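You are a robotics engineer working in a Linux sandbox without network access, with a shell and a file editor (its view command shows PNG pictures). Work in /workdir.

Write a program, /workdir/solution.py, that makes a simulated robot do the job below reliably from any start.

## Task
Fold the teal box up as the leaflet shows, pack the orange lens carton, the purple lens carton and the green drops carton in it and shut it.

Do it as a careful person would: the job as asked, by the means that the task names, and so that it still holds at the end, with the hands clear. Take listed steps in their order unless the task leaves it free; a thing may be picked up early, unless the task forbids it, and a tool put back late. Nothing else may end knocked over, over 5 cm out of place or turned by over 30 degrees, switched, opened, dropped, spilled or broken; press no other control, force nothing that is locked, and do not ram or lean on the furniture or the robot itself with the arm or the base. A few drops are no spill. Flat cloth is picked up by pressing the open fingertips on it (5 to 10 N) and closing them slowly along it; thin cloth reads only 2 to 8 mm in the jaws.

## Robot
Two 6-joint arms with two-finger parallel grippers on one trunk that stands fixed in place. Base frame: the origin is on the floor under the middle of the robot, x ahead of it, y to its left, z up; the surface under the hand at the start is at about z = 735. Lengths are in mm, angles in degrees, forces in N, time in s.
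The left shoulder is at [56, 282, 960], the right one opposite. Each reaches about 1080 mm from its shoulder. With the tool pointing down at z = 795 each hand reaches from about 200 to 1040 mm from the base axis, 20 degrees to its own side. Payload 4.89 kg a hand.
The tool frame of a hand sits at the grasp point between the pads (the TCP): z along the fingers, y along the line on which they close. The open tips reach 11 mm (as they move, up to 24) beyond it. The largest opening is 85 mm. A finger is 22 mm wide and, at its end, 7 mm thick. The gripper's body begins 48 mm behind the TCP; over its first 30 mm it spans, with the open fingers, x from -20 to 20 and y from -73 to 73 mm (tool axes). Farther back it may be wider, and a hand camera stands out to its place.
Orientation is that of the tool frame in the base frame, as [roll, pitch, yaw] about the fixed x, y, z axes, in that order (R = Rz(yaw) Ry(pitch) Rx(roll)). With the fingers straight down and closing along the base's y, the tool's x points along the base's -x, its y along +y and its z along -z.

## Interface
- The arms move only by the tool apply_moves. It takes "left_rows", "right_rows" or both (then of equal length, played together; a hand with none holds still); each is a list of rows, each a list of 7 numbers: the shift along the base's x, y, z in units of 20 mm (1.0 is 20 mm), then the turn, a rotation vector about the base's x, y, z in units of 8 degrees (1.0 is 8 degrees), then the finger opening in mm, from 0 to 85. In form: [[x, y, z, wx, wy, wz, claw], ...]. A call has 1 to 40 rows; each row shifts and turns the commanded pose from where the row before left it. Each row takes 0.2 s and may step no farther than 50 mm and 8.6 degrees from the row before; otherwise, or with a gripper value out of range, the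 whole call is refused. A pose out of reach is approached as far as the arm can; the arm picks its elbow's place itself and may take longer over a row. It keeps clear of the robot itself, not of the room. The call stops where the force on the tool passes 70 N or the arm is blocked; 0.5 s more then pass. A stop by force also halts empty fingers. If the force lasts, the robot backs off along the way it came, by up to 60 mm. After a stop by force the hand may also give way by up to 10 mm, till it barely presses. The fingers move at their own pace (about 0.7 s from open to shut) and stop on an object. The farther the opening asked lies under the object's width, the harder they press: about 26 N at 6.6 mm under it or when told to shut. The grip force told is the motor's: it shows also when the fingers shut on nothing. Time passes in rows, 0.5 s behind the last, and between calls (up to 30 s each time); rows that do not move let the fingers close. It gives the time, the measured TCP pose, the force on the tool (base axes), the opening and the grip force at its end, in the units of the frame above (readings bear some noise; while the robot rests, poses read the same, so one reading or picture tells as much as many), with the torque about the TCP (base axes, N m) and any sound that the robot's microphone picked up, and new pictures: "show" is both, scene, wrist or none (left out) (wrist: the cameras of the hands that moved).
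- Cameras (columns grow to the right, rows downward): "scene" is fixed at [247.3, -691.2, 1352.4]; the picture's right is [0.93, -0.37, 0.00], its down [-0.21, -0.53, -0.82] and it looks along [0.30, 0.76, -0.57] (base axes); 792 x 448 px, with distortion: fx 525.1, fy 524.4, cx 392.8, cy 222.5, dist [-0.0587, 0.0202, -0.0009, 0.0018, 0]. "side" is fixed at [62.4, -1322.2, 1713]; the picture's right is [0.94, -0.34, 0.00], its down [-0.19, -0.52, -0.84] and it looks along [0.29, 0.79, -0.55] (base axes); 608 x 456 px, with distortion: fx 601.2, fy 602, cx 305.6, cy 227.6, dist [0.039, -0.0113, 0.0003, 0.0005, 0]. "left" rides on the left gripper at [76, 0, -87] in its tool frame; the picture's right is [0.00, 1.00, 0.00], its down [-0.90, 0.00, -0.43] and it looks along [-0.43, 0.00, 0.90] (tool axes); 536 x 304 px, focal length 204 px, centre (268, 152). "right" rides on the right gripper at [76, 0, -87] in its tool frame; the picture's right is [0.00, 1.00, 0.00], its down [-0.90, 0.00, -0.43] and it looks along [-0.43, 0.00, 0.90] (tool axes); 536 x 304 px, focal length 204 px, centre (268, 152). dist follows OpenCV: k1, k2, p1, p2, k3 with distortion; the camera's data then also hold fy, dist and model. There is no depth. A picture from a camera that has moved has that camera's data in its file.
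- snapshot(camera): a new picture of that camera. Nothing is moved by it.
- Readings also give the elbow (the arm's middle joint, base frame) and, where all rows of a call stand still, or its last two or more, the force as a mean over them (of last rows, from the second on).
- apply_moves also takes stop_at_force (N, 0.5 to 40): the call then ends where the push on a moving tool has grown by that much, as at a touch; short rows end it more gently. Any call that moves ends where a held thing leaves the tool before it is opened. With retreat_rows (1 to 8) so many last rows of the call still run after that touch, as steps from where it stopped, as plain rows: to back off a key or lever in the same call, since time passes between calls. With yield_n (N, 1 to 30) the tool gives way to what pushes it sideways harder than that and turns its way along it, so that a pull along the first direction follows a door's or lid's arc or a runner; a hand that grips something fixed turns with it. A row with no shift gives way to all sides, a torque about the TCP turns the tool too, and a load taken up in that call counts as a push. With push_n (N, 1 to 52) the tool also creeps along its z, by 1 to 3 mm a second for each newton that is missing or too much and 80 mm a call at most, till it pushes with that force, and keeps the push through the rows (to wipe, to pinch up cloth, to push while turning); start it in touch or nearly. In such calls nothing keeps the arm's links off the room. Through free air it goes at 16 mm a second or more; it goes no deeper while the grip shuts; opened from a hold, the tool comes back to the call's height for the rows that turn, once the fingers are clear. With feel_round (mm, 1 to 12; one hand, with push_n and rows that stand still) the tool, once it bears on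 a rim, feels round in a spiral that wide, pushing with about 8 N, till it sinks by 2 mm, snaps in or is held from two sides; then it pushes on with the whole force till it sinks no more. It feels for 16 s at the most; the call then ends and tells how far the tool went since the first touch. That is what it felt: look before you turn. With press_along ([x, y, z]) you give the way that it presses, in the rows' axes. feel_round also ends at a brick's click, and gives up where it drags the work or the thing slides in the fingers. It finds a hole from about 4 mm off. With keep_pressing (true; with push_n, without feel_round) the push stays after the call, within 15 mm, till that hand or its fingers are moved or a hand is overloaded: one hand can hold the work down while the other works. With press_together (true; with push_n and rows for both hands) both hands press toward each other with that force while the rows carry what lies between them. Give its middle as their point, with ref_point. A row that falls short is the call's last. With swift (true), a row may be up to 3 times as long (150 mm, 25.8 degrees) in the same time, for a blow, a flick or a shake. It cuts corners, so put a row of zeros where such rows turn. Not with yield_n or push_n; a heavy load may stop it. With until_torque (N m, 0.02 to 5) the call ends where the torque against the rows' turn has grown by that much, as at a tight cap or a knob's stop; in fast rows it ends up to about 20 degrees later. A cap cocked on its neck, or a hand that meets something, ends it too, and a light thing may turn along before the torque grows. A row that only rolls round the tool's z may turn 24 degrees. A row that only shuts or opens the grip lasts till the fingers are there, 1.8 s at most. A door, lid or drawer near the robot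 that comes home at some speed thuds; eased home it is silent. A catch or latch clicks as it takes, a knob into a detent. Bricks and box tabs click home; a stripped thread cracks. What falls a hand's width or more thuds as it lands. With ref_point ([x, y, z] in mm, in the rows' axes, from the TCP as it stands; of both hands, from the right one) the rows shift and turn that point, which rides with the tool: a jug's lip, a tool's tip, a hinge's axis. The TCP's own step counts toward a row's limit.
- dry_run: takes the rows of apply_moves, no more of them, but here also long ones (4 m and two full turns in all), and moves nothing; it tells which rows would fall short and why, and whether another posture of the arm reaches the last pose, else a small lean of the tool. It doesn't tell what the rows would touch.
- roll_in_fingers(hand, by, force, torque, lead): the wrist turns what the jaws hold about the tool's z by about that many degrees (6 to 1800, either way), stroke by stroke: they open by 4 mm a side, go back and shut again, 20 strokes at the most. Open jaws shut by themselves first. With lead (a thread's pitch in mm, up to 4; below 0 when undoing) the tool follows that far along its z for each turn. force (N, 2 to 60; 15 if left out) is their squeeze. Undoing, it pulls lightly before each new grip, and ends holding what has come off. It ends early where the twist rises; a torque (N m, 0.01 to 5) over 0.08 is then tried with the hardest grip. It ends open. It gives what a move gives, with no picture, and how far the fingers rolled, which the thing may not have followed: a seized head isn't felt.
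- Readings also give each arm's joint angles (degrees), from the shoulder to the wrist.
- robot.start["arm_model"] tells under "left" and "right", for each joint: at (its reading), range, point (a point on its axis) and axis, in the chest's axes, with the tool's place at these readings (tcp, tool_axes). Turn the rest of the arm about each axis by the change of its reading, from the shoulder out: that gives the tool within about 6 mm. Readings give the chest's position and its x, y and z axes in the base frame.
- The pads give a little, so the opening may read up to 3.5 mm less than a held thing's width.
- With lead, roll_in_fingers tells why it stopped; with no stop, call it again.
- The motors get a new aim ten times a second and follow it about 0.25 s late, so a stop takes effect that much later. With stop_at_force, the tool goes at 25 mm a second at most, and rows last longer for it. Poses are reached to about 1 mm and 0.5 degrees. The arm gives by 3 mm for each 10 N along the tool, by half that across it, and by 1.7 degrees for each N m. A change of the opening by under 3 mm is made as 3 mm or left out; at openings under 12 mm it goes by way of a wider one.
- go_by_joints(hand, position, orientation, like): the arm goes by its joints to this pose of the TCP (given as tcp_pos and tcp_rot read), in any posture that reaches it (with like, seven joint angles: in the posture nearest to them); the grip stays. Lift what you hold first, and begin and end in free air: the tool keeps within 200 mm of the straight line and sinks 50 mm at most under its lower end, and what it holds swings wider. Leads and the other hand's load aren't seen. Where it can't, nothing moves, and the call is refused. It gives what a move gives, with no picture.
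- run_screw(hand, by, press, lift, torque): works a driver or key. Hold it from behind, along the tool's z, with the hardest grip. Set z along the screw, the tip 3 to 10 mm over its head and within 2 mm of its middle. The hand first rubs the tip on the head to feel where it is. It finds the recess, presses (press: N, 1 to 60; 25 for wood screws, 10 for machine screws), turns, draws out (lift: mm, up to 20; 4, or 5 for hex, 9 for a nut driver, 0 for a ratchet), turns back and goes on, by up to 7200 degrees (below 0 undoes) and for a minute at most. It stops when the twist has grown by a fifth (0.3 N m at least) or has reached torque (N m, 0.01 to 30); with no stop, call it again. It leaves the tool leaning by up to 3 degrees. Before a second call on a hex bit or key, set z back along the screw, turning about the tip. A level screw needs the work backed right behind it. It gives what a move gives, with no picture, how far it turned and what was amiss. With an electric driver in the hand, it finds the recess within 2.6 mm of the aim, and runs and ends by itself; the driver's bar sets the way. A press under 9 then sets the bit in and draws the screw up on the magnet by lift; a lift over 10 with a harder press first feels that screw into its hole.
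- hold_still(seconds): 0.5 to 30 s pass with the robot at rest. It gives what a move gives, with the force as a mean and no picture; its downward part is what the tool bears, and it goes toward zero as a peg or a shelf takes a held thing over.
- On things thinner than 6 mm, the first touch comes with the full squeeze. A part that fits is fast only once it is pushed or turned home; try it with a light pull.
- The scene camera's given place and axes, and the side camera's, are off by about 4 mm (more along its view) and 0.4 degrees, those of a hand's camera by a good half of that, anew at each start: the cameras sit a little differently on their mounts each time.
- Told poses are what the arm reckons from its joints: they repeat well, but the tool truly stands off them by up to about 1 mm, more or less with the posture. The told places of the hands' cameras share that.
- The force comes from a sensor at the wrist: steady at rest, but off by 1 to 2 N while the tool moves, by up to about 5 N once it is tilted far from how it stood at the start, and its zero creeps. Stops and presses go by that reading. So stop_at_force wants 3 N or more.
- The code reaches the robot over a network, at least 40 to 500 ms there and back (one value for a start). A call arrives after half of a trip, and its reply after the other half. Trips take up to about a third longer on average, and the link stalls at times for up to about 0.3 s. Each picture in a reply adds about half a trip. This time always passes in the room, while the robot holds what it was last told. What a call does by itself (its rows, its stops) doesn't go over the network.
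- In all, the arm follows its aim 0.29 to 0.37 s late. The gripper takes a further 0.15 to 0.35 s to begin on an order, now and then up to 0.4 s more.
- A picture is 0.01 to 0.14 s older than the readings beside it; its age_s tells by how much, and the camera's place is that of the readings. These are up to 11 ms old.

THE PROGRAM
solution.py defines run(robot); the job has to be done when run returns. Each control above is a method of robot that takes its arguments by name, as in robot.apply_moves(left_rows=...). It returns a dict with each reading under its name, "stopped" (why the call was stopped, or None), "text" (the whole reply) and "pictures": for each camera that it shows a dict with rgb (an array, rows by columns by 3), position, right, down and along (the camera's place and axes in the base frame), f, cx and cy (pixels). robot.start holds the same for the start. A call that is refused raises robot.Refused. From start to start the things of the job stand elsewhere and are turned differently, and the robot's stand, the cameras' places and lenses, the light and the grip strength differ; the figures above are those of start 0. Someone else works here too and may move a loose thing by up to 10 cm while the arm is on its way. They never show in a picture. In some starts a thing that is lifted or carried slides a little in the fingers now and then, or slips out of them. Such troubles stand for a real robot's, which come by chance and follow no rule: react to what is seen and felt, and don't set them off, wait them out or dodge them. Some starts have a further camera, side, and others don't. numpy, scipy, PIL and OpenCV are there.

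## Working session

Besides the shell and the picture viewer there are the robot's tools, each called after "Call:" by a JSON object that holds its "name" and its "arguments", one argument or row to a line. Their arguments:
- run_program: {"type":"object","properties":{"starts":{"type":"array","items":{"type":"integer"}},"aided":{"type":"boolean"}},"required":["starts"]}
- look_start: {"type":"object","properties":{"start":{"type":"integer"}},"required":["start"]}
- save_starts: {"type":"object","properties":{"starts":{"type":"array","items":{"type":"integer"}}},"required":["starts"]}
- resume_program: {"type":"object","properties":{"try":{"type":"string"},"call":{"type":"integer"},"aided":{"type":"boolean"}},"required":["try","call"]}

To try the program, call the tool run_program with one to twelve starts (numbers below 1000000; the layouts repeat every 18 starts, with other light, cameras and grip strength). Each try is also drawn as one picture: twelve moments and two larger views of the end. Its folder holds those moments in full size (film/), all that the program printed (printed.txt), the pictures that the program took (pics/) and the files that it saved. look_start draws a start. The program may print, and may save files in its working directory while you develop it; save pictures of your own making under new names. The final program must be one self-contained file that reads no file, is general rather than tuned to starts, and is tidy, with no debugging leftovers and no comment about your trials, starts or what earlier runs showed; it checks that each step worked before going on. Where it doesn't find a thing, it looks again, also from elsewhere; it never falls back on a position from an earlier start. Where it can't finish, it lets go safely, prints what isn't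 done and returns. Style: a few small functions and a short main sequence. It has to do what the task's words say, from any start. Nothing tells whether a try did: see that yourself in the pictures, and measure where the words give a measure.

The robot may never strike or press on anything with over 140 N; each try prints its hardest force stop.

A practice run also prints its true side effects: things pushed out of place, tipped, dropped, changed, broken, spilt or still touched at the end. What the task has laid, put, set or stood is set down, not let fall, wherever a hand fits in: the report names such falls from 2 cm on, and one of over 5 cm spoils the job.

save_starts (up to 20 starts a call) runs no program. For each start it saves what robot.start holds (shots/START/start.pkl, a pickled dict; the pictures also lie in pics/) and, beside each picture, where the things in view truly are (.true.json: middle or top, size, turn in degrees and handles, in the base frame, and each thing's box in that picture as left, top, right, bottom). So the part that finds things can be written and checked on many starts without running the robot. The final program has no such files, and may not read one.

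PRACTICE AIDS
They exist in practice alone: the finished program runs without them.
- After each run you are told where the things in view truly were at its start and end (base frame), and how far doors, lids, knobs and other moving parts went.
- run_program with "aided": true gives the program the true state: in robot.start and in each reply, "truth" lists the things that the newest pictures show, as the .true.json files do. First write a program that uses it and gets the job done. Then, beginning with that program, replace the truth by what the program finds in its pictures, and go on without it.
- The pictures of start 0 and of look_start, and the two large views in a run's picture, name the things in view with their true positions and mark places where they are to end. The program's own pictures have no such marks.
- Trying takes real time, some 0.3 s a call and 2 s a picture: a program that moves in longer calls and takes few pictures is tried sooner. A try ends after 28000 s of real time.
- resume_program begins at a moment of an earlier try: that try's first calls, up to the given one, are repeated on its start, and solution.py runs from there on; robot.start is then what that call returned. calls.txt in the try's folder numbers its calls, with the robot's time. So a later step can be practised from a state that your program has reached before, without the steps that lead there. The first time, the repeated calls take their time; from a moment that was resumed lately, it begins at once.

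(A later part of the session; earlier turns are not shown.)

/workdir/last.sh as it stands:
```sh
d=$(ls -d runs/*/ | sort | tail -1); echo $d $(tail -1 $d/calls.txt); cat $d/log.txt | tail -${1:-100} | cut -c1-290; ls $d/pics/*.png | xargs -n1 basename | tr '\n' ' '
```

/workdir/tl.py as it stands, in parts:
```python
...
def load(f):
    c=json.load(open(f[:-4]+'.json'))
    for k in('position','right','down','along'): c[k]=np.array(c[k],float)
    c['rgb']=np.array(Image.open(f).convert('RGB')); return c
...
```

Call:
{"name": "run_program", "arguments": {
  "starts": [0,1,3,4,5,7,11,12,17],
  "aided": true
}}

```text
start 0: the program ran to its end; ended at 11 s after 5 calls; force stops 0; side effects: none; picture: runs/033_start0/film.png
truly, at the start (base frame, mm): teal box middle [433.0, 165.0, 736.0], turned -35.0 degrees; orange lens carton middle [409.0, -90.0, 744.0], turned 121.0 degrees; teal box inside top [434.0, 166.0, 738.0], turned -35.0 degrees; purple lens carton middle [400.0, -223.0, 744.0], turned -96.0 degrees; green drops carton middle [565.0, -49.0, 744.0], turned 175.0 degrees; teal box lid middle [552.0, 339.0, 736.0], turned to 0.0 degrees (shut 90.0, open 0.0); teal box back wall middle [494.0, 254.0, 736.0], turned to -0.0 degrees (shut 90.0, open 0.0); teal box right lid wing middle [630.0, 289.0, 736.0], turned to 0.0 degrees (shut 90.0, open 0.0); teal box right back ear middle [578.0, 195.0, 736.0], turned to 0.0 degrees (shut 90.0, open 0.0); teal box left lid wing middle [478.0, 394.0, 736.0], turned to 0.0 degrees (shut 90.0, open 0.0); teal box lid flap middle [608.0, 419.0, 736.0], turned to 0.0 degrees (shut 90.0, open 0.0); teal box left back ear middle [409.0, 312.0, 736.0], turned to 0.0 degrees (shut 90.0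, open 0.0); teal box right side middle [518.0, 106.0, 736.0], turned to -0.0 degrees (shut 90.0, open 0.0); teal box left side middle [348.0, 223.0, 736.0], turned to -0.0 degrees (shut 90.0, open 0.0); box leaflet middle [831.0, 111.0, 868.0], turned -73.0 degrees; teal box front wall middle [371.0, 75.0, 736.0], turned to -0.0 degrees (shut 90.0, open 0.0)
truly, at the end (base frame, mm): teal box middle [433.0, 165.0, 736.0], turned -35.0 degrees; orange lens carton middle [409.0, -90.0, 744.0], turned 121.0 degrees; teal box inside top [434.0, 166.0, 738.0], turned -35.0 degrees; purple lens carton middle [400.0, -223.0, 744.0], turned -96.0 degrees; green drops carton middle [565.0, -49.0, 744.0], turned 175.0 degrees; teal box back wall middle [494.0, 254.0, 736.0], turned to -0.0 degrees (shut 90.0, open 0.0); teal box right back ear middle [578.0, 195.0, 736.0], turned to 0.0 degrees (shut 90.0, open 0.0); teal box right side middle [518.0, 106.0, 736.0], turned to -0.0 degrees (shut 90.0, open 0.0); teal box lid middle [552.0, 339.0, 736.0], turned to 0.0 degrees (shut 90.0, open 0.0); teal box right lid wing middle [630.0, 289.0, 736.0], turned to 0.0 degrees (shut 90.0, open 0.0); teal box left back ear middle [409.0, 312.0, 736.0], turned to 0.0 degrees (shut 90.0, open 0.0); teal box left side middle [348.0, 223.0, 736.0], turned to -0.0 degrees (shut 90.0, open 0.0); teal box left lid wing middle [478.0, 394.0, 736.0], turned to 0.0 degrees (shut 90.0, open 0.0); teal box front wall middle [371.0, 75.0, 736.0], turned to -0.0 degrees (shut 90.0, open 0.0); teal box right front ear middle [456.0, 18.0, 736.0], turned to -0.0 degrees (shut 90.0, open 0.0); teal box lid flap middle [608.0, 419.0, 736.0], turned to 0.0 degrees (shut 90.0, open 0.0)
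truly, parts that move: teal box lid turns from 90 (shut) to 0 (open) degrees: 0 at the start, 0 to 0 on the way, 0 at the end; teal box back wall turns from 90 (shut) to 0 (open) degrees: -0 at the start, -0 to -0 on the way, -0 at the end; teal box right lid wing turns from 90 (shut) to 0 (open) degrees: 0 at the start, 0 to 0 on the way, 0 at the end; teal box right back ear turns from 90 (shut) to 0 (open) degrees: 0 at the start, 0 to 0 on the way, 0 at the end; teal box left lid wing turns from 90 (shut) to 0 (open) degrees: 0 at the start, 0 to 0 on the way, 0 at the end; teal box lid flap turns from 90 (shut) to 0 (open) degrees: 0 at the start, 0 to 0 on the way, 0 at the end; teal box left back ear turns from 90 (shut) to 0 (open) degrees: 0 at the start, 0 to 0 on the way, 0 at the end; teal box right side turns from 90 (shut) to 0 (open) degrees: -0 at the start, -0 to -0 on the way, -0 at the end

start 1: the program ran to its end; ended at 11 s after 5 calls; force stops 0; side effects: none; picture: runs/033_start1/film.png
truly, at the start (base frame, mm): teal box middle [454.0, 60.0, 736.0], turned 33.0 degrees; orange lens carton middle [705.0, -192.0, 744.0], turned 29.0 degrees; teal box inside top [453.0, 61.0, 738.0], turned 33.0 degrees; purple lens carton middle [427.0, -228.0, 744.0], turned -87.0 degrees; green drops carton middle [545.0, -234.0, 744.0], turned 116.0 degrees; teal box right side middle [541.0, 115.0, 736.0], turned to -0.0 degrees (shut 90.0, open 0.0); teal box right front ear middle [598.0, 25.0, 736.0], turned to -0.0 degrees (shut 90.0, open 0.0); teal box right back ear middle [482.0, 206.0, 736.0], turned to 0.0 degrees (shut 90.0, open 0.0); teal box front wall middle [512.0, -31.0, 736.0], turned to -0.0 degrees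 (shut 90.0, open 0.0); teal box back wall middle [395.0, 151.0, 736.0], turned to -0.0 degrees (shut 90.0, open 0.0); teal box wall top middle [528.0, -57.0, 736.0], turned to -0.0 degrees (shut 90.0, open 0.0); teal box inner wall middle [544.0, -81.0, 736.0], turned to -0.0 degrees (shut 90.0, open 0.0); teal box left side middle [367.0, 4.0, 736.0], turned to -0.0 degrees (shut 90.0, open 0.0); teal box right lid wing middle [416.0, 290.0, 736.0], turned to 0.0 degrees (shut 90.0, open 0.0); teal box left front ear middle [425.0, -86.0, 736.0], turned to -0.0 degrees (shut 90.0, open 0.0); teal box left back ear middle [309.0, 95.0, 736.0], turned to 0.0 degrees (shut 90.0, open 0.0)
truly, at the end (base frame, mm): teal box middle [454.0, 60.0, 736.0], turned 33.0 degrees; orange lens carton middle [705.0, -192.0, 744.0], turned 29.0 degrees; teal box inside top [453.0, 61.0, 738.0], turned 33.0 degrees; purple lens carton middle [427.0, -228.0, 744.0], turned -87.0 degrees; green drops carton middle [545.0, -234.0, 744.0], turned 116.0 degrees; teal box right side middle [541.0, 115.0, 736.0], turned to -0.0 degrees (shut 90.0, open 0.0); teal box back wall middle [395.0, 151.0, 736.0], turned to -0.0 degrees (shut 90.0, open 0.0); teal box right back ear middle [482.0, 206.0, 736.0], turned to 0.0 degrees (shut 90.0, open 0.0); teal box front wall middle [512.0, -31.0, 736.0], turned to -0.0 degrees (shut 90.0, open 0.0); teal box right front ear middle [598.0, 25.0, 736.0], turned to -0.0 degrees (shut 90.0, open 0.0); teal box left side middle [367.0, 4.0, 736.0], turned to -0.0 degrees (shut 90.0, open 0.0); teal box left back ear middle [309.0, 95.0, 736.0], turned to 0.0 degrees (shut 90.0, open 0.0); teal box wall top middle [528.0, -57.0, 736.0], turned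 to -0.0 degrees (shut 90.0, open 0.0); teal box lid middle [340.0, 238.0, 736.0], turned to -0.0 degrees (shut 90.0, open 0.0); teal box right lid wing middle [416.0, 290.0, 736.0], turned to 0.0 degrees (shut 90.0, open 0.0); teal box left front ear middle [425.0, -86.0, 736.0], turned to -0.0 degrees (shut 90.0, open 0.0)
truly, parts that move: teal box right side turns from 90 (shut) to 0 (open) degrees: -0 at the start, -0 to -0 on the way, -0 at the end; teal box right front ear turns from 90 (shut) to 0 (open) degrees: -0 at the start, -0 to -0 on the way, -0 at the end; teal box right back ear turns from 90 (shut) to 0 (open) degrees: 0 at the start, 0 to 0 on the way, 0 at the end; teal box front wall turns from 90 (shut) to 0 (open) degrees: -0 at the start, -0 to -0 on the way, -0 at the end; teal box back wall turns from 90 (shut) to 0 (open) degrees: -0 at the start, -0 to -0 on the way, -0 at the end; teal box wall top turns from 90 (shut) to 0 (open) degrees: -0 at the start, -0 to -0 on the way, -0 at the end; teal box inner wall turns from 90 (shut) to 0 (open) degrees: -0 at the start, -0 to -0 on the way, -0 at the end; teal box left side turns from 90 (shut) to 0 (open) degrees: -0 at the start, -0 to -0 on the way, -0 at the end

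start 3: the program ran to its end; ended at 12 s after 5 calls; force stops 0; side effects: none; picture: runs/033_start3/film.png
truly, at the start (base frame, mm): teal box middle [398.0, 132.0, 736.0], turned -25.0 degrees; orange lens carton middle [508.0, -350.0, 744.0], turned -9.0 degrees; teal box inside top [398.0, 133.0, 738.0], turned -25.0 degrees; purple lens carton middle [551.0, -198.0, 744.0], turned -6.0 degrees; green drops carton middle [312.0, -253.0, 744.0], turned -93.0 degrees; box leaflet middle [754.0, 122.0, 868.0], turned -86.0 degrees; teal box right side middle [491.0, 89.0, 736.0], turned to -0.0 degrees (shut 90.0, open 0.0); teal box right back ear middle [536.0, 186.0, 736.0], turned to 0.0 degrees (shut 90.0, open 0.0); teal box right front ear middle [447.0, -9.0, 736.0], turned to -0.0 degrees (shut 90.0, open 0.0); teal box back wall middle [443.0, 230.0, 736.0], turned to -0.0 degrees (shut 90.0, open 0.0); teal box right lid wing middle [571.0, 288.0, 736.0], turned to 0.0 degrees (shut 90.0, open 0.0); teal box front wall middle [353.0, 33.0, 736.0], turned to -0.0 degrees (shut 90.0, open 0.0); teal box lid middle [485.0, 324.0, 736.0], turned to 0.0 degrees (shut 90.0, open 0.0); teal box wall top middle [340.0, 6.0, 736.0], turned to -0.0 degrees (shut 90.0, open 0.0); teal box inner wall middle [328.0, -21.0, 736.0], turned to -0.0 degrees (shut 90.0, open 0.0); teal box left side middle [304.0, 174.0, 736.0], turned to -0.0 degrees (shut 90.0, open 0.0)
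truly, at the end (base frame, mm): teal box middle [398.0, 132.0, 736.0], turned -25.0 degrees; orange lens carton middle [508.0, -350.0, 744.0], turned -9.0 degrees; teal box inside top [398.0, 133.0, 738.0], turned -25.0 degrees; purple lens carton middle [551.0, -198.0, 744.0], turned -6.0 degrees; green drops carton middle [312.0, -253.0, 744.0], turned -93.0 degrees; teal box back wall middle [443.0, 230.0, 736.0], turned to -0.0 degrees (shut 90.0, open 0.0); teal box right back ear middle [536.0, 186.0, 736.0], turned to 0.0 degrees (shut 90.0, open 0.0); teal box right side middle [491.0, 89.0, 736.0], turned to -0.0 degrees (shut 90.0, open 0.0); teal box lid middle [485.0, 324.0, 736.0], turned to 0.0 degrees (shut 90.0, open 0.0); teal box right lid wing middle [571.0, 288.0, 736.0], turned to 0.0 degrees (shut 90.0, open 0.0); teal box left back ear middle [349.0, 272.0, 736.0], turned to 0.0 degrees (shut 90.0, open 0.0); teal box left side middle [304.0, 174.0, 736.0], turned to -0.0 degrees (shut 90.0, open 0.0); box leaflet middle [754.0, 122.0, 868.0], turned -86.0 degrees; teal box left lid wing middle [403.0, 365.0, 736.0], turned to 0.0 degrees (shut 90.0, open 0.0); teal box right front ear middle [447.0, -9.0, 736.0], turned to -0.0 degrees (shut 90.0, open 0.0); teal box front wall middle [353.0, 33.0, 736.0], turned to -0.0 degrees (shut 90.0, open 0.0)
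truly, parts that move: teal box right side turns from 90 (shut) to 0 (open) degrees: -0 at the start, -0 to -0 on the way, -0 at the end; teal box right back ear turns from 90 (shut) to 0 (open) degrees: 0 at the start, 0 to 0 on the way, 0 at the end; teal box right front ear turns from 90 (shut) to 0 (open) degrees: -0 at the start, -0 to -0 on the way, -0 at the end; teal box back wall turns from 90 (shut) to 0 (open) degrees: -0 at the start, -0 to -0 on the way, -0 at the end; teal box right lid wing turns from 90 (shut) to 0 (open) degrees: 0 at the start, 0 to 0 on the way, 0 at the end; teal box front wall turns from 90 (shut) to 0 (open) degrees: -0 at the start, -0 to -0 on the way, -0 at the end; teal box lid turns from 90 (shut) to 0 (open) degrees: 0 at the start, 0 to 0 on the way, 0 at the end; teal box wall top turns from 90 (shut) to 0 (open) degrees: -0 at the start, -0 to -0 on the way, -0 at the end

start 4: the program ran to its end; ended at 10 s after 5 calls; force stops 0; side effects: none; picture: runs/033_start4/film.png
truly, at the start (base frame, mm): teal box middle [470.0, 240.0, 736.0], turned 13.0 degrees; orange lens carton middle [420.0, -185.0, 744.0], turned -81.0 degrees; teal box inside top [470.0, 242.0, 738.0], turned 13.0 degrees; purple lens carton middle [516.0, -77.0, 744.0], turned 136.0 degrees; green drops carton middle [313.0, -8.0, 744.0], turned -5.0 degrees; teal box right back ear middle [546.0, 368.0, 736.0], turned to 0.0 degrees (shut 90.0, open 0.0); teal box right lid wing middle [510.0, 470.0, 736.0], turned to 0.0 degrees (shut 90.0, open 0.0); teal box back wall middle [445.0, 345.0, 736.0], turned to -0.0 degrees (shut 90.0, open 0.0); teal box lid middle [421.0, 445.0, 736.0], turned to 0.0 degrees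 (shut 90.0, open 0.0); teal box inner wall middle [510.0, 77.0, 736.0], turned to -0.0 degrees (shut 90.0, open 0.0); teal box right side middle [571.0, 264.0, 736.0], turned to -0.0 degrees (shut 90.0, open 0.0); box leaflet middle [758.0, 276.0, 868.0], turned -80.0 degrees; teal box wall top middle [503.0, 106.0, 736.0], turned to -0.0 degrees (shut 90.0, open 0.0); teal box left back ear middle [345.0, 320.0, 736.0], turned to 0.0 degrees (shut 90.0, open 0.0); teal box left lid wing middle [331.0, 427.0, 736.0], turned to 0.0 degrees (shut 90.0, open 0.0); teal box lid flap middle [398.0, 541.0, 736.0], turned to 0.0 degrees (shut 90.0, open 0.0)
truly, at the end (base frame, mm): teal box middle [470.0, 240.0, 736.0], turned 13.0 degrees; orange lens carton middle [420.0, -185.0, 744.0], turned -81.0 degrees; teal box inside top [470.0, 242.0, 738.0], turned 13.0 degrees; purple lens carton middle [516.0, -77.0, 744.0], turned 136.0 degrees; green drops carton middle [313.0, -8.0, 744.0], turned -5.0 degrees; teal box right side middle [571.0, 264.0, 736.0], turned to -0.0 degrees (shut 90.0, open 0.0); teal box right back ear middle [546.0, 368.0, 736.0], turned to 0.0 degrees (shut 90.0, open 0.0); teal box back wall middle [445.0, 345.0, 736.0], turned to -0.0 degrees (shut 90.0, open 0.0); box leaflet middle [758.0, 276.0, 868.0], turned -80.0 degrees; teal box right front ear middle [596.0, 159.0, 736.0], turned to -0.0 degrees (shut 90.0, open 0.0); teal box left side middle [370.0, 216.0, 736.0], turned to -0.0 degrees (shut 90.0, open 0.0); teal box front wall middle [496.0, 135.0, 736.0], turned to -0.0 degrees (shut 90.0, open 0.0); teal box left back ear middle [345.0, 320.0, 736.0], turned to 0.0 degrees (shut 90.0, open 0.0); teal box right lid wing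 middle [510.0, 470.0, 736.0], turned to 0.0 degrees (shut 90.0, open 0.0); teal box lid middle [421.0, 445.0, 736.0], turned to 0.0 degrees (shut 90.0, open 0.0); teal box wall top middle [503.0, 106.0, 736.0], turned to -0.0 degrees (shut 90.0, open 0.0)
truly, parts that move: teal box right back ear turns from 90 (shut) to 0 (open) degrees: 0 at the start, 0 to 0 on the way, 0 at the end; teal box right lid wing turns from 90 (shut) to 0 (open) degrees: 0 at the start, 0 to 0 on the way, 0 at the end; teal box back wall turns from 90 (shut) to 0 (open) degrees: -0 at the start, -0 to -0 on the way, -0 at the end; teal box lid turns from 90 (shut) to 0 (open) degrees: 0 at the start, 0 to 0 on the way, 0 at the end; teal box inner wall turns from 90 (shut) to 0 (open) degrees: -0 at the start, -0 to -0 on the way, -0 at the end; teal box right side turns from 90 (shut) to 0 (open) degrees: -0 at the start, -0 to -0 on the way, -0 at the end; teal box wall top turns from 90 (shut) to 0 (open) degrees: -0 at the start, -0 to -0 on the way, -0 at the end; teal box left back ear turns from 90 (shut) to 0 (open) degrees: 0 at the start, 0 to 0 on the way, 0 at the end

start 5: the program ran to its end; ended at 9 s after 5 calls; force stops 0; side effects: none; picture: runs/033_start5/film.png
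truly, at the start (base frame, mm): teal box middle [606.0, 109.0, 736.0], turned -9.0 degrees; orange lens carton middle [530.0, -340.0, 744.0], turned -175.0 degrees; teal box inside top [606.0, 111.0, 738.0], turned -9.0 degrees; purple lens carton middle [346.0, -192.0, 744.0], turned 86.0 degrees; green drops carton middle [446.0, -219.0, 744.0], turned 165.0 degrees; teal box back wall middle [622.0, 216.0, 736.0], turned to -0.0 degrees (shut 90.0, open 0.0); teal box left back ear middle [520.0, 231.0, 736.0], turned to 0.0 degrees (shut 90.0, open 0.0); teal box left side middle [504.0, 124.0, 736.0], turned to -0.0 degrees (shut 90.0, open 0.0); teal box right back ear middle [723.0, 200.0, 736.0], turned to 0.0 degrees (shut 90.0, open 0.0); teal box lid middle [637.0, 318.0, 736.0], turned to 0.0 degrees (shut 90.0, open 0.0); teal box right side middle [708.0, 94.0, 736.0], turned to -0.0 degrees (shut 90.0, open 0.0); teal box left lid wing middle [546.0, 335.0, 736.0], turned to 0.0 degrees (shut 90.0, open 0.0); teal box right lid wing middle [729.0, 308.0, 736.0], turned to 0.0 degrees (shut 90.0, open 0.0); teal box front wall middle [590.0, 2.0, 736.0], turned to -0.0 degrees (shut 90.0, open 0.0); teal box left front ear middle [488.0, 18.0, 736.0], turned to -0.0 degrees (shut 90.0, open 0.0); teal box wall top middle [585.0, -28.0, 736.0], turned to -0.0 degrees (shut 90.0, open 0.0)
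truly, at the end (base frame, mm): teal box middle [606.0, 109.0, 736.0], turned -9.0 degrees; orange lens carton middle [530.0, -340.0, 744.0], turned -175.0 degrees; teal box inside top [606.0, 111.0, 738.0], turned -9.0 degrees; purple lens carton middle [346.0, -192.0, 744.0], turned 86.0 degrees; green drops carton middle [446.0, -219.0, 744.0], turned 165.0 degrees; teal box right back ear middle [723.0, 200.0, 736.0], turned to 0.0 degrees (shut 90.0, open 0.0); teal box back wall middle [622.0, 216.0, 736.0], turned to -0.0 degrees (shut 90.0, open 0.0); teal box right side middle [708.0, 94.0, 736.0], turned to -0.0 degrees (shut 90.0, open 0.0); teal box right lid wing middle [729.0, 308.0, 736.0], turned to 0.0 degrees (shut 90.0, open 0.0); teal box lid middle [637.0, 318.0, 736.0], turned to 0.0 degrees (shut 90.0, open 0.0); teal box left back ear middle [520.0, 231.0, 736.0], turned to 0.0 degrees (shut 90.0, open 0.0); teal box left side middle [504.0, 124.0, 736.0], turned to -0.0 degrees (shut 90.0, open 0.0); teal box right front ear middle [692.0, -13.0, 736.0], turned to -0.0 degrees (shut 90.0, open 0.0); teal box front wall middle [590.0, 2.0, 736.0], turned to -0.0 degrees (shut 90.0, open 0.0); box leaflet middle [888.0, -17.0, 868.0], turned -106.0 degrees; teal box left lid wing middle [546.0, 335.0, 736.0], turned to 0.0 degrees (shut 90.0, open 0.0)
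truly, parts that move: teal box back wall turns from 90 (shut) to 0 (open) degrees: -0 at the start, -0 to -0 on the way, -0 at the end; teal box left back ear turns from 90 (shut) to 0 (open) degrees: 0 at the start, 0 to 0 on the way, 0 at the end; teal box left side turns from 90 (shut) to 0 (open) degrees: -0 at the start, -0 to -0 on the way, -0 at the end; teal box right back ear turns from 90 (shut) to 0 (open) degrees: 0 at the start, 0 to 0 on the way, 0 at the end; teal box lid turns from 90 (shut) to 0 (open) degrees: 0 at the start, 0 to 0 on the way, 0 at the end; teal box right side turns from 90 (shut) to 0 (open) degrees: -0 at the start, -0 to -0 on the way, -0 at the end; teal box left lid wing turns from 90 (shut) to 0 (open) degrees: 0 at the start, 0 to 0 on the way, 0 at the end; teal box right lid wing turns from 90 (shut) to 0 (open) degrees: 0 at the start, 0 to 0 on the way, 0 at the end

start 7: the program ran to its end; ended at 9 s after 5 calls; force stops 0; side effects: none; picture: runs/033_start7/film.png
truly, at the start (base frame, mm): teal box middle [463.0, 311.0, 736.0], turned -36.0 degrees; orange lens carton middle [362.0, -137.0, 744.0], turned 171.0 degrees; teal box inside top [464.0, 312.0, 738.0], turned -36.0 degrees; purple lens carton middle [380.0, -44.0, 744.0], turned -19.0 degrees; green drops carton middle [532.0, -165.0, 744.0], turned -131.0 degrees; teal box right back ear middle [609.0, 338.0, 736.0], turned to 0.0 degrees (shut 90.0, open 0.0); teal box back wall middle [526.0, 399.0, 736.0], turned to -0.0 degrees (shut 90.0, open 0.0); teal box right lid wing middle [663.0, 432.0, 736.0], turned to 0.0 degrees (shut 90.0, open 0.0); teal box right side middle [547.0, 251.0, 736.0], turned to -0.0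 degrees (shut 90.0, open 0.0); teal box lid middle [586.0, 483.0, 736.0], turned to 0.0 degrees (shut 90.0, open 0.0); teal box left back ear middle [442.0, 458.0, 736.0], turned to 0.0 degrees (shut 90.0, open 0.0); teal box left lid wing middle [513.0, 539.0, 736.0], turned to 0.0 degrees (shut 90.0, open 0.0); teal box left side middle [379.0, 371.0, 736.0], turned to -0.0 degrees (shut 90.0, open 0.0); teal box right front ear middle [484.0, 164.0, 736.0], turned to -0.0 degrees (shut 90.0, open 0.0); teal box lid flap middle [643.0, 563.0, 736.0], turned to 0.0 degrees (shut 90.0, open 0.0); box leaflet middle [829.0, 178.0, 868.0], turned -78.0 degrees
truly, at the end (base frame, mm): teal box middle [463.0, 311.0, 736.0], turned -36.0 degrees; orange lens carton middle [362.0, -137.0, 744.0], turned 171.0 degrees; teal box inside top [464.0, 312.0, 738.0], turned -36.0 degrees; purple lens carton middle [380.0, -44.0, 744.0], turned -19.0 degrees; green drops carton middle [532.0, -165.0, 744.0], turned -131.0 degrees; teal box back wall middle [526.0, 399.0, 736.0], turned to -0.0 degrees (shut 90.0, open 0.0); teal box right back ear middle [609.0, 338.0, 736.0], turned to 0.0 degrees (shut 90.0, open 0.0); teal box right side middle [547.0, 251.0, 736.0], turned to -0.0 degrees (shut 90.0, open 0.0); teal box lid middle [586.0, 483.0, 736.0], turned to 0.0 degrees (shut 90.0, open 0.0); teal box right lid wing middle [663.0, 432.0, 736.0], turned to 0.0 degrees (shut 90.0, open 0.0); teal box left back ear middle [442.0, 458.0, 736.0], turned to 0.0 degrees (shut 90.0, open 0.0); teal box left side middle [379.0, 371.0, 736.0], turned to -0.0 degrees (shut 90.0, open 0.0); teal box left lid wing middle [513.0, 539.0, 736.0], turned to 0.0 degrees (shut 90.0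, open 0.0); teal box front wall middle [400.0, 223.0, 736.0], turned to -0.0 degrees (shut 90.0, open 0.0); teal box right front ear middle [484.0, 164.0, 736.0], turned to -0.0 degrees (shut 90.0, open 0.0); teal box lid flap middle [643.0, 563.0, 736.0], turned to 0.0 degrees (shut 90.0, open 0.0)
truly, parts that move: teal box right back ear turns from 90 (shut) to 0 (open) degrees: 0 at the start, 0 to 0 on the way, 0 at the end; teal box back wall turns from 90 (shut) to 0 (open) degrees: -0 at the start, -0 to -0 on the way, -0 at the end; teal box right lid wing turns from 90 (shut) to 0 (open) degrees: 0 at the start, 0 to 0 on the way, 0 at the end; teal box right side turns from 90 (shut) to 0 (open) degrees: -0 at the start, -0 to -0 on the way, -0 at the end; teal box lid turns from 90 (shut) to 0 (open) degrees: 0 at the start, 0 to 0 on the way, 0 at the end; teal box left back ear turns from 90 (shut) to 0 (open) degrees: 0 at the start, 0 to 0 on the way, 0 at the end; teal box left lid wing turns from 90 (shut) to 0 (open) degrees: 0 at the start, 0 to 0 on the way, 0 at the end; teal box left side turns from 90 (shut) to 0 (open) degrees: -0 at the start, -0 to -0 on the way, -0 at the end

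start 11: the program ran to its end; ended at 10 s after 5 calls; force stops 0; side effects: none; picture: runs/033_start11/film.png
truly, at the start (base frame, mm): teal box middle [584.0, 203.0, 736.0], turned 10.0 degrees; orange lens carton middle [371.0, -185.0, 744.0], turned 57.0 degrees; teal box inside top [584.0, 205.0, 738.0], turned 10.0 degrees; purple lens carton middle [605.0, -129.0, 744.0], turned 116.0 degrees; green drops carton middle [376.0, 121.0, 744.0], turned 166.0 degrees; teal box right back ear middle [668.0, 326.0, 736.0], turned to 0.0 degrees (shut 90.0, open 0.0); teal box back wall middle [566.0, 310.0, 736.0], turned to -0.0 degrees (shut 90.0, open 0.0); teal box right lid wing middle [639.0, 430.0, 736.0], turned to 0.0 degrees (shut 90.0, open 0.0); teal box right side middle [686.0, 220.0, 736.0], turned to -0.0 degrees (shut 90.0, open 0.0); teal box lid middle [549.0, 411.0, 736.0], turned to 0.0 degrees (shut 90.0, open 0.0); box leaflet middle [874.0, 193.0, 868.0], turned -87.0 degrees; teal box left back ear middle [464.0, 292.0, 736.0], turned to 0.0 degrees (shut 90.0, open 0.0); teal box left lid wing middle [457.0, 399.0, 736.0], turned to 0.0 degrees (shut 90.0, open 0.0); teal box left side middle [482.0, 186.0, 736.0], turned to -0.0 degrees (shut 90.0, open 0.0); teal box right front ear middle [703.0, 114.0, 736.0], turned to -0.0 degrees (shut 90.0, open 0.0); teal box lid flap middle [532.0, 508.0, 736.0], turned to 0.0 degrees (shut 90.0, open 0.0)
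truly, at the end (base frame, mm): teal box middle [584.0, 203.0, 736.0], turned 10.0 degrees; orange lens carton middle [371.0, -185.0, 744.0], turned 57.0 degrees; teal box inside top [584.0, 205.0, 738.0], turned 10.0 degrees; purple lens carton middle [605.0, -129.0, 744.0], turned 116.0 degrees; green drops carton middle [376.0, 121.0, 744.0], turned 166.0 degrees; teal box right side middle [686.0, 220.0, 736.0], turned to -0.0 degrees (shut 90.0, open 0.0); teal box right back ear middle [668.0, 326.0, 736.0], turned to 0.0 degrees (shut 90.0, open 0.0); teal box back wall middle [566.0, 310.0, 736.0], turned to -0.0 degrees (shut 90.0, open 0.0); box leaflet middle [874.0, 193.0, 868.0], turned -87.0 degrees; teal box right front ear middle [703.0, 114.0, 736.0], turned to -0.0 degrees (shut 90.0, open 0.0); teal box left side middle [482.0, 186.0, 736.0], turned to -0.0 degrees (shut 90.0, open 0.0); teal box left back ear middle [464.0, 292.0, 736.0], turned to 0.0 degrees (shut 90.0, open 0.0); teal box front wall middle [602.0, 96.0, 736.0], turned to -0.0 degrees (shut 90.0, open 0.0); teal box right lid wing middle [639.0, 430.0, 736.0], turned to 0.0 degrees (shut 90.0, open 0.0); teal box lid middle [549.0, 411.0, 736.0], turned to 0.0 degrees (shut 90.0, open 0.0); teal box wall top middle [607.0, 67.0, 736.0], turned to -0.0 degrees (shut 90.0, open 0.0)
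truly, parts that move: teal box right back ear turns from 90 (shut) to 0 (open) degrees: 0 at the start, 0 to 0 on the way, 0 at the end; teal box back wall turns from 90 (shut) to 0 (open) degrees: -0 at the start, -0 to -0 on the way, -0 at the end; teal box right lid wing turns from 90 (shut) to 0 (open) degrees: 0 at the start, 0 to 0 on the way, 0 at the end; teal box right side turns from 90 (shut) to 0 (open) degrees: -0 at the start, -0 to -0 on the way, -0 at the end; teal box lid turns from 90 (shut) to 0 (open) degrees: 0 at the start, 0 to 0 on the way, 0 at the end; teal box left back ear turns from 90 (shut) to 0 (open) degrees: 0 at the start, 0 to 0 on the way, 0 at the end; teal box left lid wing turns from 90 (shut) to 0 (open) degrees: 0 at the start, 0 to 0 on the way, 0 at the end; teal box left side turns from 90 (shut) to 0 (open) degrees: -0 at the start, -0 to -0 on the way, -0 at the end

start 12: the program ran to its end; ended at 10 s after 5 calls; force stops 0; side effects: none; picture: runs/033_start12/film.png
truly, at the start (base frame, mm): teal box middle [605.0, 62.0, 736.0], turned 3.0 degrees; orange lens carton middle [423.0, -286.0, 744.0], turned 70.0 degrees; teal box inside top [605.0, 64.0, 738.0], turned 3.0 degrees; purple lens carton middle [370.0, -64.0, 744.0], turned -173.0 degrees; green drops carton middle [571.0, -217.0, 744.0], turned 127.0 degrees; teal box right back ear middle [701.0, 175.0, 736.0], turned to 0.0 degrees (shut 90.0, open 0.0); box leaflet middle [884.0, 166.0, 868.0], turned -102.0 degrees; teal box right lid wing middle [685.0, 281.0, 736.0], turned to 0.0 degrees (shut 90.0, open 0.0); teal box back wall middle [598.0, 170.0, 736.0], turned to -0.0 degrees (shut 90.0, open 0.0); teal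 box lid middle [592.0, 273.0, 736.0], turned to 0.0 degrees (shut 90.0, open 0.0); teal box right side middle [708.0, 68.0, 736.0], turned to -0.0 degrees (shut 90.0, open 0.0); teal box lid flap middle [587.0, 371.0, 736.0], turned to 0.0 degrees (shut 90.0, open 0.0); teal box left back ear middle [496.0, 163.0, 736.0], turned to 0.0 degrees (shut 90.0, open 0.0); teal box left lid wing middle [500.0, 271.0, 736.0], turned to 0.0 degrees (shut 90.0, open 0.0); teal box inner wall middle [614.0, -106.0, 736.0], turned to -0.0 degrees (shut 90.0, open 0.0); teal box left side middle [502.0, 56.0, 736.0], turned to -0.0 degrees (shut 90.0, open 0.0)
truly, at the end (base frame, mm): teal box middle [605.0, 62.0, 736.0], turned 3.0 degrees; orange lens carton middle [423.0, -286.0, 744.0], turned 70.0 degrees; teal box inside top [605.0, 64.0, 738.0], turned 3.0 degrees; purple lens carton middle [370.0, -64.0, 744.0], turned -173.0 degrees; green drops carton middle [571.0, -217.0, 744.0], turned 127.0 degrees; teal box right back ear middle [701.0, 175.0, 736.0], turned to 0.0 degrees (shut 90.0, open 0.0); teal box right side middle [708.0, 68.0, 736.0], turned to -0.0 degrees (shut 90.0, open 0.0); teal box back wall middle [598.0, 170.0, 736.0], turned to -0.0 degrees (shut 90.0, open 0.0); box leaflet middle [884.0, 166.0, 868.0], turned -102.0 degrees; teal box right lid wing middle [685.0, 281.0, 736.0], turned to 0.0 degrees (shut 90.0, open 0.0); teal box lid middle [592.0, 273.0, 736.0], turned to 0.0 degrees (shut 90.0, open 0.0); teal box left back ear middle [496.0, 163.0, 736.0], turned to 0.0 degrees (shut 90.0, open 0.0); teal box left side middle [502.0, 56.0, 736.0], turned to -0.0 degrees (shut 90.0, open 0.0); teal box right front ear middle [714.0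, -40.0, 736.0], turned to -0.0 degrees (shut 90.0, open 0.0); teal box front wall middle [611.0, -46.0, 736.0], turned to -0.0 degrees (shut 90.0, open 0.0); teal box wall top middle [613.0, -76.0, 736.0], turned to -0.0 degrees (shut 90.0, open 0.0)
truly, parts that move: teal box right back ear turns from 90 (shut) to 0 (open) degrees: 0 at the start, 0 to 0 on the way, 0 at the end; teal box right lid wing turns from 90 (shut) to 0 (open) degrees: 0 at the start, 0 to 0 on the way, 0 at the end; teal box back wall turns from 90 (shut) to 0 (open) degrees: -0 at the start, -0 to -0 on the way, -0 at the end; teal box lid turns from 90 (shut) to 0 (open) degrees: 0 at the start, 0 to 0 on the way, 0 at the end; teal box right side turns from 90 (shut) to 0 (open) degrees: -0 at the start, -0 to -0 on the way, -0 at the end; teal box lid flap turns from 90 (shut) to 0 (open) degrees: 0 at the start, 0 to 0 on the way, 0 at the end; teal box left back ear turns from 90 (shut) to 0 (open) degrees: 0 at the start, 0 to 0 on the way, 0 at the end; teal box left lid wing turns from 90 (shut) to 0 (open) degrees: 0 at the start, 0 to 0 on the way, 0 at the end

start 17: the program ran to its end; ended at 11 s after 5 calls; force stops 0; side effects: none; picture: runs/033_start17/film.png
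truly, at the start (base frame, mm): teal box middle [743.0, 220.0, 736.0], turned -174.0 degrees; orange lens carton middle [625.0, -198.0, 744.0], turned 32.0 degrees; teal box inside top [743.0, 218.0, 738.0], turned -174.0 degrees; purple lens carton middle [807.0, -258.0, 744.0], turned -165.0 degrees; green drops carton middle [599.0, -75.0, 744.0], turned -170.0 degrees; teal box right side middle [641.0, 209.0, 736.0], turned to -0.0 degrees (shut 90.0, open 0.0); teal box right back ear middle [652.0, 102.0, 736.0], turned to 0.0 degrees (shut 90.0, open 0.0); teal box right front ear middle [629.0, 316.0, 736.0], turned to -0.0 degrees (shut 90.0, open 0.0); teal box lid flap middle [776.0, -88.0, 736.0], turned to 0.0 degrees (shut 90.0, open 0.0); teal box back wall middle [755.0, 112.0, 736.0], turned to -0.0 degrees (shut 90.0, open 0.0); teal box right lid wing middle [674.0, -3.0, 736.0], turned to 0.0 degrees (shut 90.0, open 0.0); teal box front wall middle [732.0, 328.0, 736.0], turned to -0.0 degrees (shut 90.0, open 0.0); teal box wall top middle [729.0, 358.0, 736.0], turned to -0.0 degrees (shut 90.0, open 0.0); teal box inner wall middle [726.0, 387.0, 736.0], turned to -0.0 degrees (shut 90.0, open 0.0); teal box lid middle [765.0, 10.0, 736.0], turned to 0.0 degrees (shut 90.0, open 0.0); teal box left side middle [846.0, 231.0, 736.0], turned to -0.0 degrees (shut 90.0, open 0.0)
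truly, at the end (base frame, mm): teal box middle [743.0, 220.0, 736.0], turned -174.0 degrees; orange lens carton middle [625.0, -198.0, 744.0], turned 32.0 degrees; teal box inside top [743.0, 218.0, 738.0], turned -174.0 degrees; purple lens carton middle [807.0, -258.0, 744.0], turned -165.0 degrees; green drops carton middle [599.0, -75.0, 744.0], turned -170.0 degrees; teal box left back ear middle [857.0, 124.0, 736.0], turned to 0.0 degrees (shut 90.0, open 0.0); teal box back wall middle [755.0, 112.0, 736.0], turned to -0.0 degrees (shut 90.0, open 0.0); teal box left side middle [846.0, 231.0, 736.0], turned to -0.0 degrees (shut 90.0, open 0.0); teal box left lid wing middle [858.0, 16.0, 736.0], turned to 0.0 degrees (shut 90.0, open 0.0); teal box lid middle [765.0, 10.0, 736.0], turned to 0.0 degrees (shut 90.0, open 0.0); teal box right back ear middle [652.0, 102.0, 736.0], turned to 0.0 degrees (shut 90.0, open 0.0); teal box right side middle [641.0, 209.0, 736.0], turned to -0.0 degrees (shut 90.0, open 0.0); teal box left front ear middle [834.0, 338.0, 736.0], turned to -0.0 degrees (shut 90.0, open 0.0); teal box front wall middle [732.0, 328.0, 736.0], turned to -0.0 degrees (shut 90.0, open 0.0); teal box right lid wing middle [674.0, -3.0, 736.0], turned to 0.0 degrees (shut 90.0, open 0.0); teal box wall top middle [729.0, 358.0, 736.0], turned to -0.0 degrees (shut 90.0, open 0.0)
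truly, parts that move: teal box right side turns from 90 (shut) to 0 (open) degrees: -0 at the start, -0 to -0 on the way, -0 at the end; teal box right back ear turns from 90 (shut) to 0 (open) degrees: 0 at the start, 0 to 0 on the way, 0 at the end; teal box right front ear turns from 90 (shut) to 0 (open) degrees: -0 at the start, -0 to -0 on the way, -0 at the end; teal box lid flap turns from 90 (shut) to 0 (open) degrees: 0 at the start, 0 to 0 on the way, 0 at the end; teal box back wall turns from 90 (shut) to 0 (open) degrees: -0 at the start, -0 to -0 on the way, -0 at the end; teal box right lid wing turns from 90 (shut) to 0 (open) degrees: 0 at the start, 0 to 0 on the way, 0 at the end; teal box front wall turns from 90 (shut) to 0 (open) degrees: -0 at the start, -0 to -0 on the way, -0 at the end; teal box wall top turns from 90 (shut) to 0 (open) degrees: -0 at the start, -0 to -0 on the way, -0 at the end
```

```bash
cd /workdir; ls -la --time-style=full-iso runs/03[3-9]*/data.pkl runs/04*/data.pkl; bash last.sh
```

```text
-rw-r--r-- 1 agent agent 5342862 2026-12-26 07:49:38.988148591 +0000 runs/033_start0/data.pkl
-rw-r--r-- 1 agent agent 5342814 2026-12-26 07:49:10.172148591 +0000 runs/033_start1/data.pkl
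-rw-r--r-- 1 agent agent 5343346 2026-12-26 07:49:36.216148591 +0000 runs/033_start11/data.pkl
-rw-r--r-- 1 agent agent 5343486 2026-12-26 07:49:37.552148591 +0000 runs/033_start12/data.pkl
-rw-r--r-- 1 agent agent 5341915 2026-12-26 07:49:12.844148591 +0000 runs/033_start17/data.pkl
-rw-r--r-- 1 agent agent 5342564 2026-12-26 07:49:11.200148591 +0000 runs/033_start3/data.pkl
-rw-r--r-- 1 agent agent 5342724 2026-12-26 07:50:02.464148591 +0000 runs/033_start4/data.pkl
-rw-r--r-- 1 agent agent 5343098 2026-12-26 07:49:36.048148591 +0000 runs/033_start5/data.pkl
-rw-r--r-- 1 agent agent 5342677 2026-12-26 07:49:12.828148591 +0000 runs/033_start7/data.pkl
runs/033_start7/ 5 9.4 s apply_moves
1  l [ 591.6  350.8 1089.5] F[-0.1  0.5 -0.6] g85.1 e0.3 | r [ 546.8 -123.8 1089.2] F[-0.4  0.2 -1. ] g85.1 e0.4 
2  l [ 437.8  250.3 1075.9] F[0.6 0.1 0. ] g85.1 e0.3 | r [ 438.1 -250.  1075.5] F[ 0.8 -0.1 -0.4] g85.1 e0.4 
3  l [ 676.5  250.3 1087.9] F[0.  0.2 0. ] g85.1 e0.7 | r [ 676.2 -249.8 1087.2] F[-0.6 -0.4 -0.1] g85.1 e0.5 
4  l [ 676.1  250.2 1087.7] F[-0.3  0.2 -0.2] g85.1 e0.2 | r [ 437.7 -449.7 1075.4] F[-0.1 -0.1 -1.5] g85.1 e0.6 
5  l [ 549.8  359.8 1022.6] F[ 0.9 -0.3  0.1] g85.1 e0.8 | r [ 438.2 -449.3 1075.6] F[ 0.6 -0.1 -1.2] g85.1 e0.8 
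000_left.png 000_right.png 000_scene.png 000_side.png 002_left.png 002_right.png 003_left.png 003_right.png 006_left.png ls: cannot access 'runs/04*/data.pkl': No such file or directory
```

```bash
cd /workdir && python3 - <<'EOF'
from PIL import Image
M=Image.new('RGB',(4*402,6*228))
for r,s in enumerate((0,1,5,11,12,17)):
    for c,f in enumerate(('002_left','002_right','003_left','006_left')):
        M.paste(Image.open(f'runs/033_start{s}/pics/{f}.png').resize((402,228),Image.LANCZOS),(c*402,r*228))
M.save('v/a.png')
EOF
```

```text
(no output)
```

View /workdir/v/a.png

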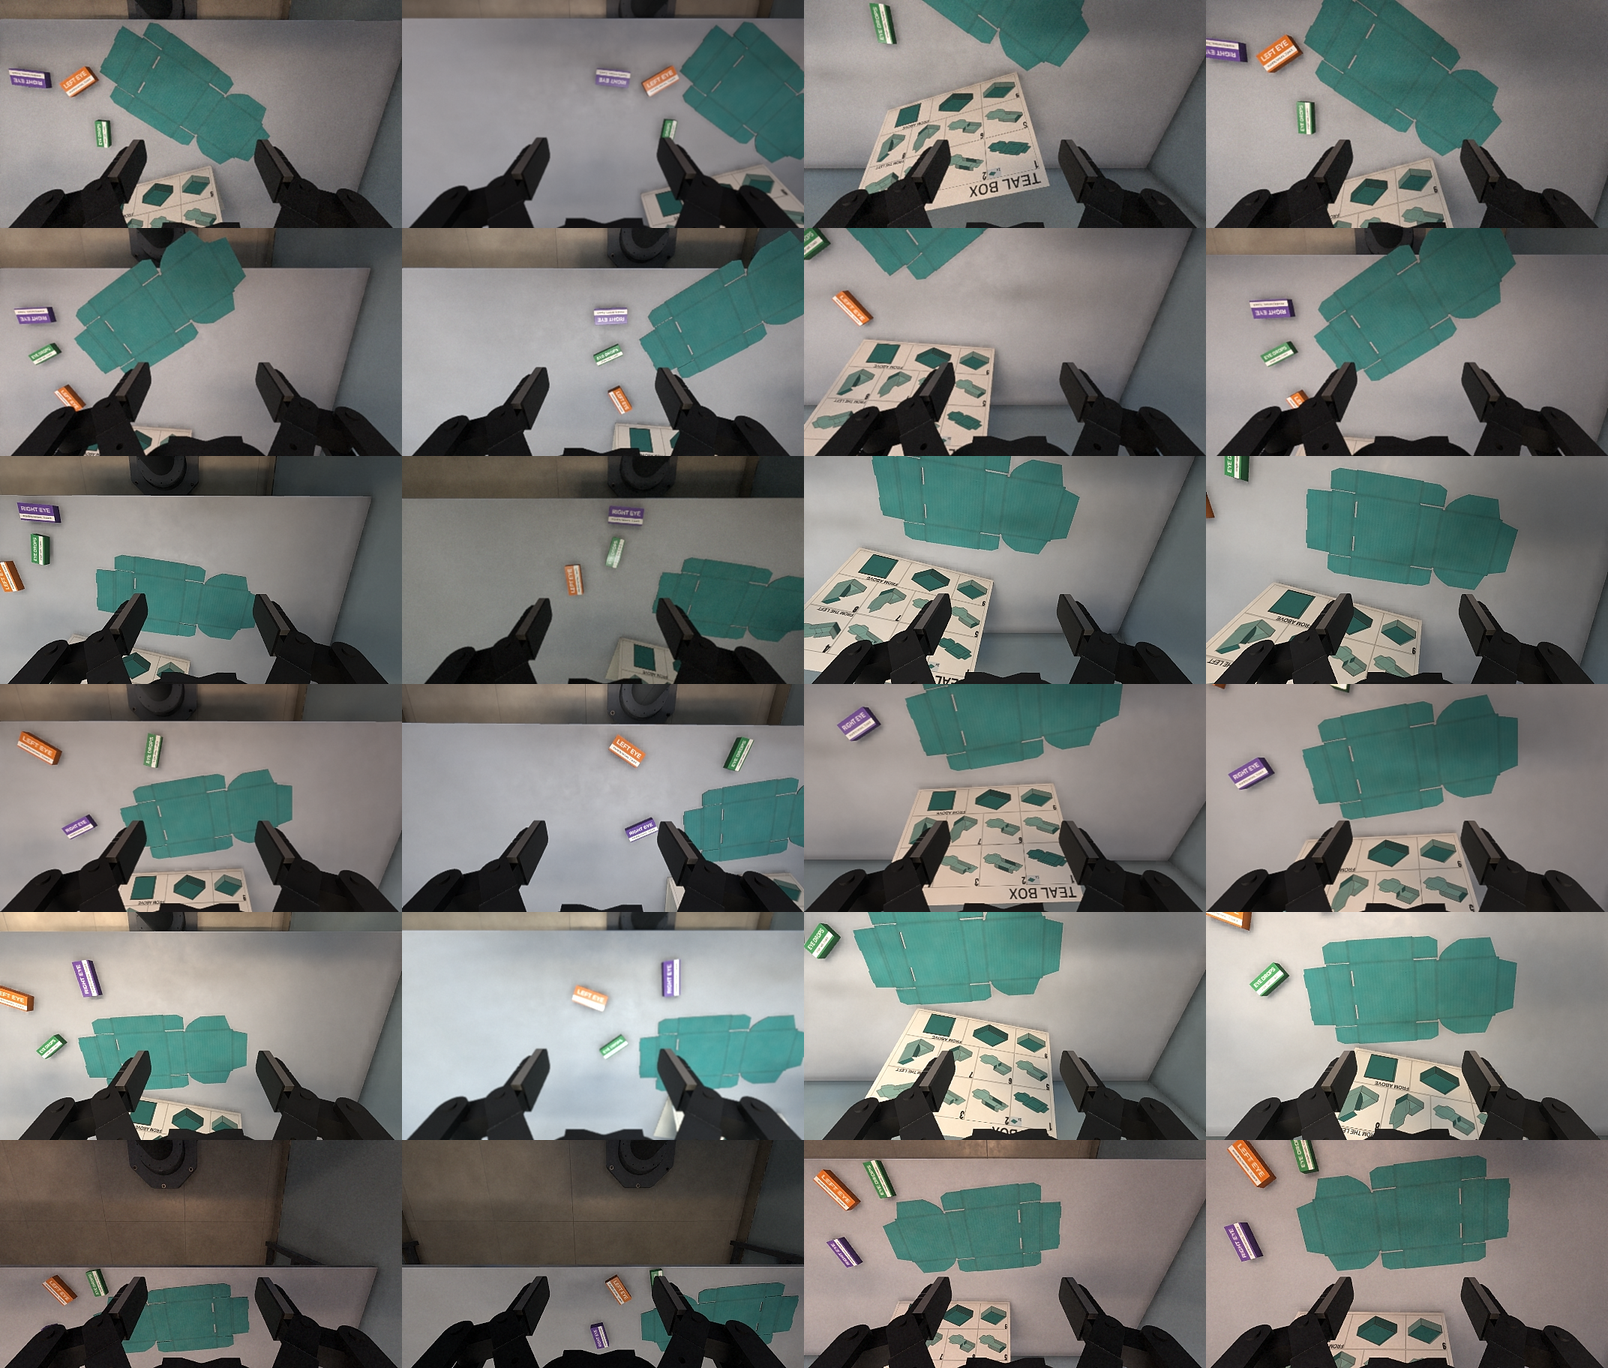

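```bash
cd /workdir && cat > /tmp/c.py <<'EOF'
import pickle,numpy as np,cv2,glob,json
np.set_printoptions(suppress=True,precision=2,linewidth=200)
print({tuple(sorted(json.load(open(f)).keys())) for f in glob.glob('shots/*/pics/000_left.json')+glob.glob('shots/*/pics/000_right.json')})
print({(json.load(open(f)).get('f'),json.load(open(f)).get('cx')) for f in glob.glob('shots/*/pics/000_left.json')+glob.glob('shots/*/pics/000_right.json')})
def proj(p,P):
    l=(np.array(P,float)-p['position'])@np.array([p['right'],p['down'],p['along']]).T
    return l[...,:2]/l[...,2:]*p['f']+[p['cx'],p['cy']]
def white(rgb):
    a=rgb[::3,::3].reshape(-1,3); hi=a.max(1); a=a[(hi-a.min(1))<.3*hi]; b=a.sum(1); l=np.percentile(b,85)
    return np.median(a[(b>.75*l)&(b<=l)],0)
for s in (0,1,3,4,5,7,11,12,17):
    S=pickle.load(open(f'runs/033_start{s}/data.pkl','rb'))
    T={t['name']:t for x in S for t in x[3]['truth']}
    for tag,c,p,r in S:
        if tag!=('far' if s==17 else 'near'): continue
        rgb=p['rgb'].astype(np.float32); w=white(rgb); n=rgb/w
        hsv=cv2.cvtColor(n,cv2.COLOR_RGB2HSV); out=f'{s} {c} {w} '
        for k in ('teal box','orange lens carton','purple lens carton','green drops carton'):
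            q=proj(p,T[k]['centre']).round().astype(int)
            if not(8<q[0]<528 and 8<q[1]<296): continue
            a=hsv[q[1]-6:q[1]+7,q[0]-6:q[0]+7].reshape(-1,3); a=a[a[:,1]>=np.percentile(a[:,1],60)]
            out+=f' {k[0]}{np.median(a,0)}'
        print(out)
S=pickle.load(open('runs/033_start12/data.pkl','rb'));p=S[-1][2];print(p.keys())
u,v=np.meshgrid(np.arange(-140,140,.4),np.arange(345,-205,-.4));a=np.radians(3.3)
P=np.stack([605+u*np.cos(a)-v*np.sin(a),62+u*np.sin(a)+v*np.cos(a),u*0+737.6],-1);q=proj(p,P).astype(np.float32)-.5
im=cv2.remap(p['rgb'],q[...,0],q[...,1],cv2.INTER_CUBIC)
cv2.imwrite('v/a.png',np.rot90(im[...,::-1]))
EOF
python3 /tmp/c.py
```

```text
{('age_s', 'along', 'cx', 'cy', 'down', 'f', 'position', 'right')}
{(203.9, 268.0)}
0 right [143. 140. 143.]  t[175.43   0.53   0.69] o[21.95  0.55  1.36] p[268.27   0.29   0.94] g[127.     0.32   0.86]
0 left [146. 139. 136.]  t[175.51   0.52   0.84] o[24.76  0.65  1.49] p[268.59   0.39   1.  ] g[132.72   0.45   0.54]
1 right [165. 164. 166.]  t[174.92   0.51   0.73] o[23.94  0.68  1.22] p[268.35   0.23   1.05] g[128.83   0.3    0.95]
1 left [156. 148. 145.]  t[175.95   0.51   0.86] o[24.87  0.67  1.36] p[267.54   0.43   1.  ] g[130.     0.35   1.  ]
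3 right [151. 146. 147.]  t[174.9    0.51   0.7 ] o[23.18  0.63  1.41] p[265.6    0.4    0.94] g[127.73   0.38   0.7 ]
3 left [138. 136. 135.]  t[174.79   0.52   0.83] p[264.05   0.49   0.99] g[135.23   0.49   0.81]
4 right [156. 147. 145.]  t[175.72   0.51   0.72] o[22.79  0.41  1.5 ] p[270.07   0.3    1.02] g[123.46   0.31   0.7 ]
4 left [149. 143. 144.]  t[177.33   0.52   0.83] o[24.54  0.64  1.43] p[266.83   0.34   1.14] g[131.07   0.39   0.78]
5 right [123. 122. 117.]  t[175.71   0.54   0.74] o[23.31  0.56  1.4 ] p[270.36   0.39   0.78] g[129.82   0.16   1.23]
5 left [152. 148. 143.]  t[177.41   0.53   0.85] o[26.76  0.76  1.36] p[268.09   0.51   0.83] g[132.94   0.5    0.76]
7 right [172. 174. 180.]  t[175.24   0.51   0.76] o[23.14  0.66  1.3 ] p[269.72   0.36   0.88] g[128.24   0.28   0.97]
7 left [178.5 172.  171. ]  t[177.31   0.51   0.81] o[23.47  0.7   1.28] p[267.6    0.46   0.93] g[132.24   0.36   0.65]
11 right [161. 162. 167.]  t[175.53   0.51   0.75] o[23.3   0.72  1.35] p[265.47   0.45   0.91] g[132.12   0.49   0.7 ]
11 left [152. 142. 137.]  t[176.83   0.52   0.89] o[25.58  0.76  1.36] p[266.75   0.43   1.04] g[124.31   0.31   0.88]
12 right [192. 200. 205.]  t[175.14   0.51   0.85] o[27.58  0.37  1.29] p[267.79   0.38   0.9 ] g[131.96   0.3    0.98]
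12 left [185. 179. 168.]  t[174.09   0.14   0.22] o[28.58  0.7   1.31] p[269.78   0.47   0.96] g[134.99   0.46   0.89]
17 right [124. 119. 117.]  t[175.12   0.53   0.74] o[23.78  0.72  1.31] p[268.4    0.48   0.78] g[123.89   0.48   0.69]
17 left [164. 147. 140.]  t[175.68   0.51   0.82] o[25.96  0.79  1.34] p[268.43   0.49   0.72] g[126.91   0.46   0.79]
dict_keys(['position', 'right', 'down', 'along', 'f', 'cx', 'cy', 'age_s', 'rgb'])
```

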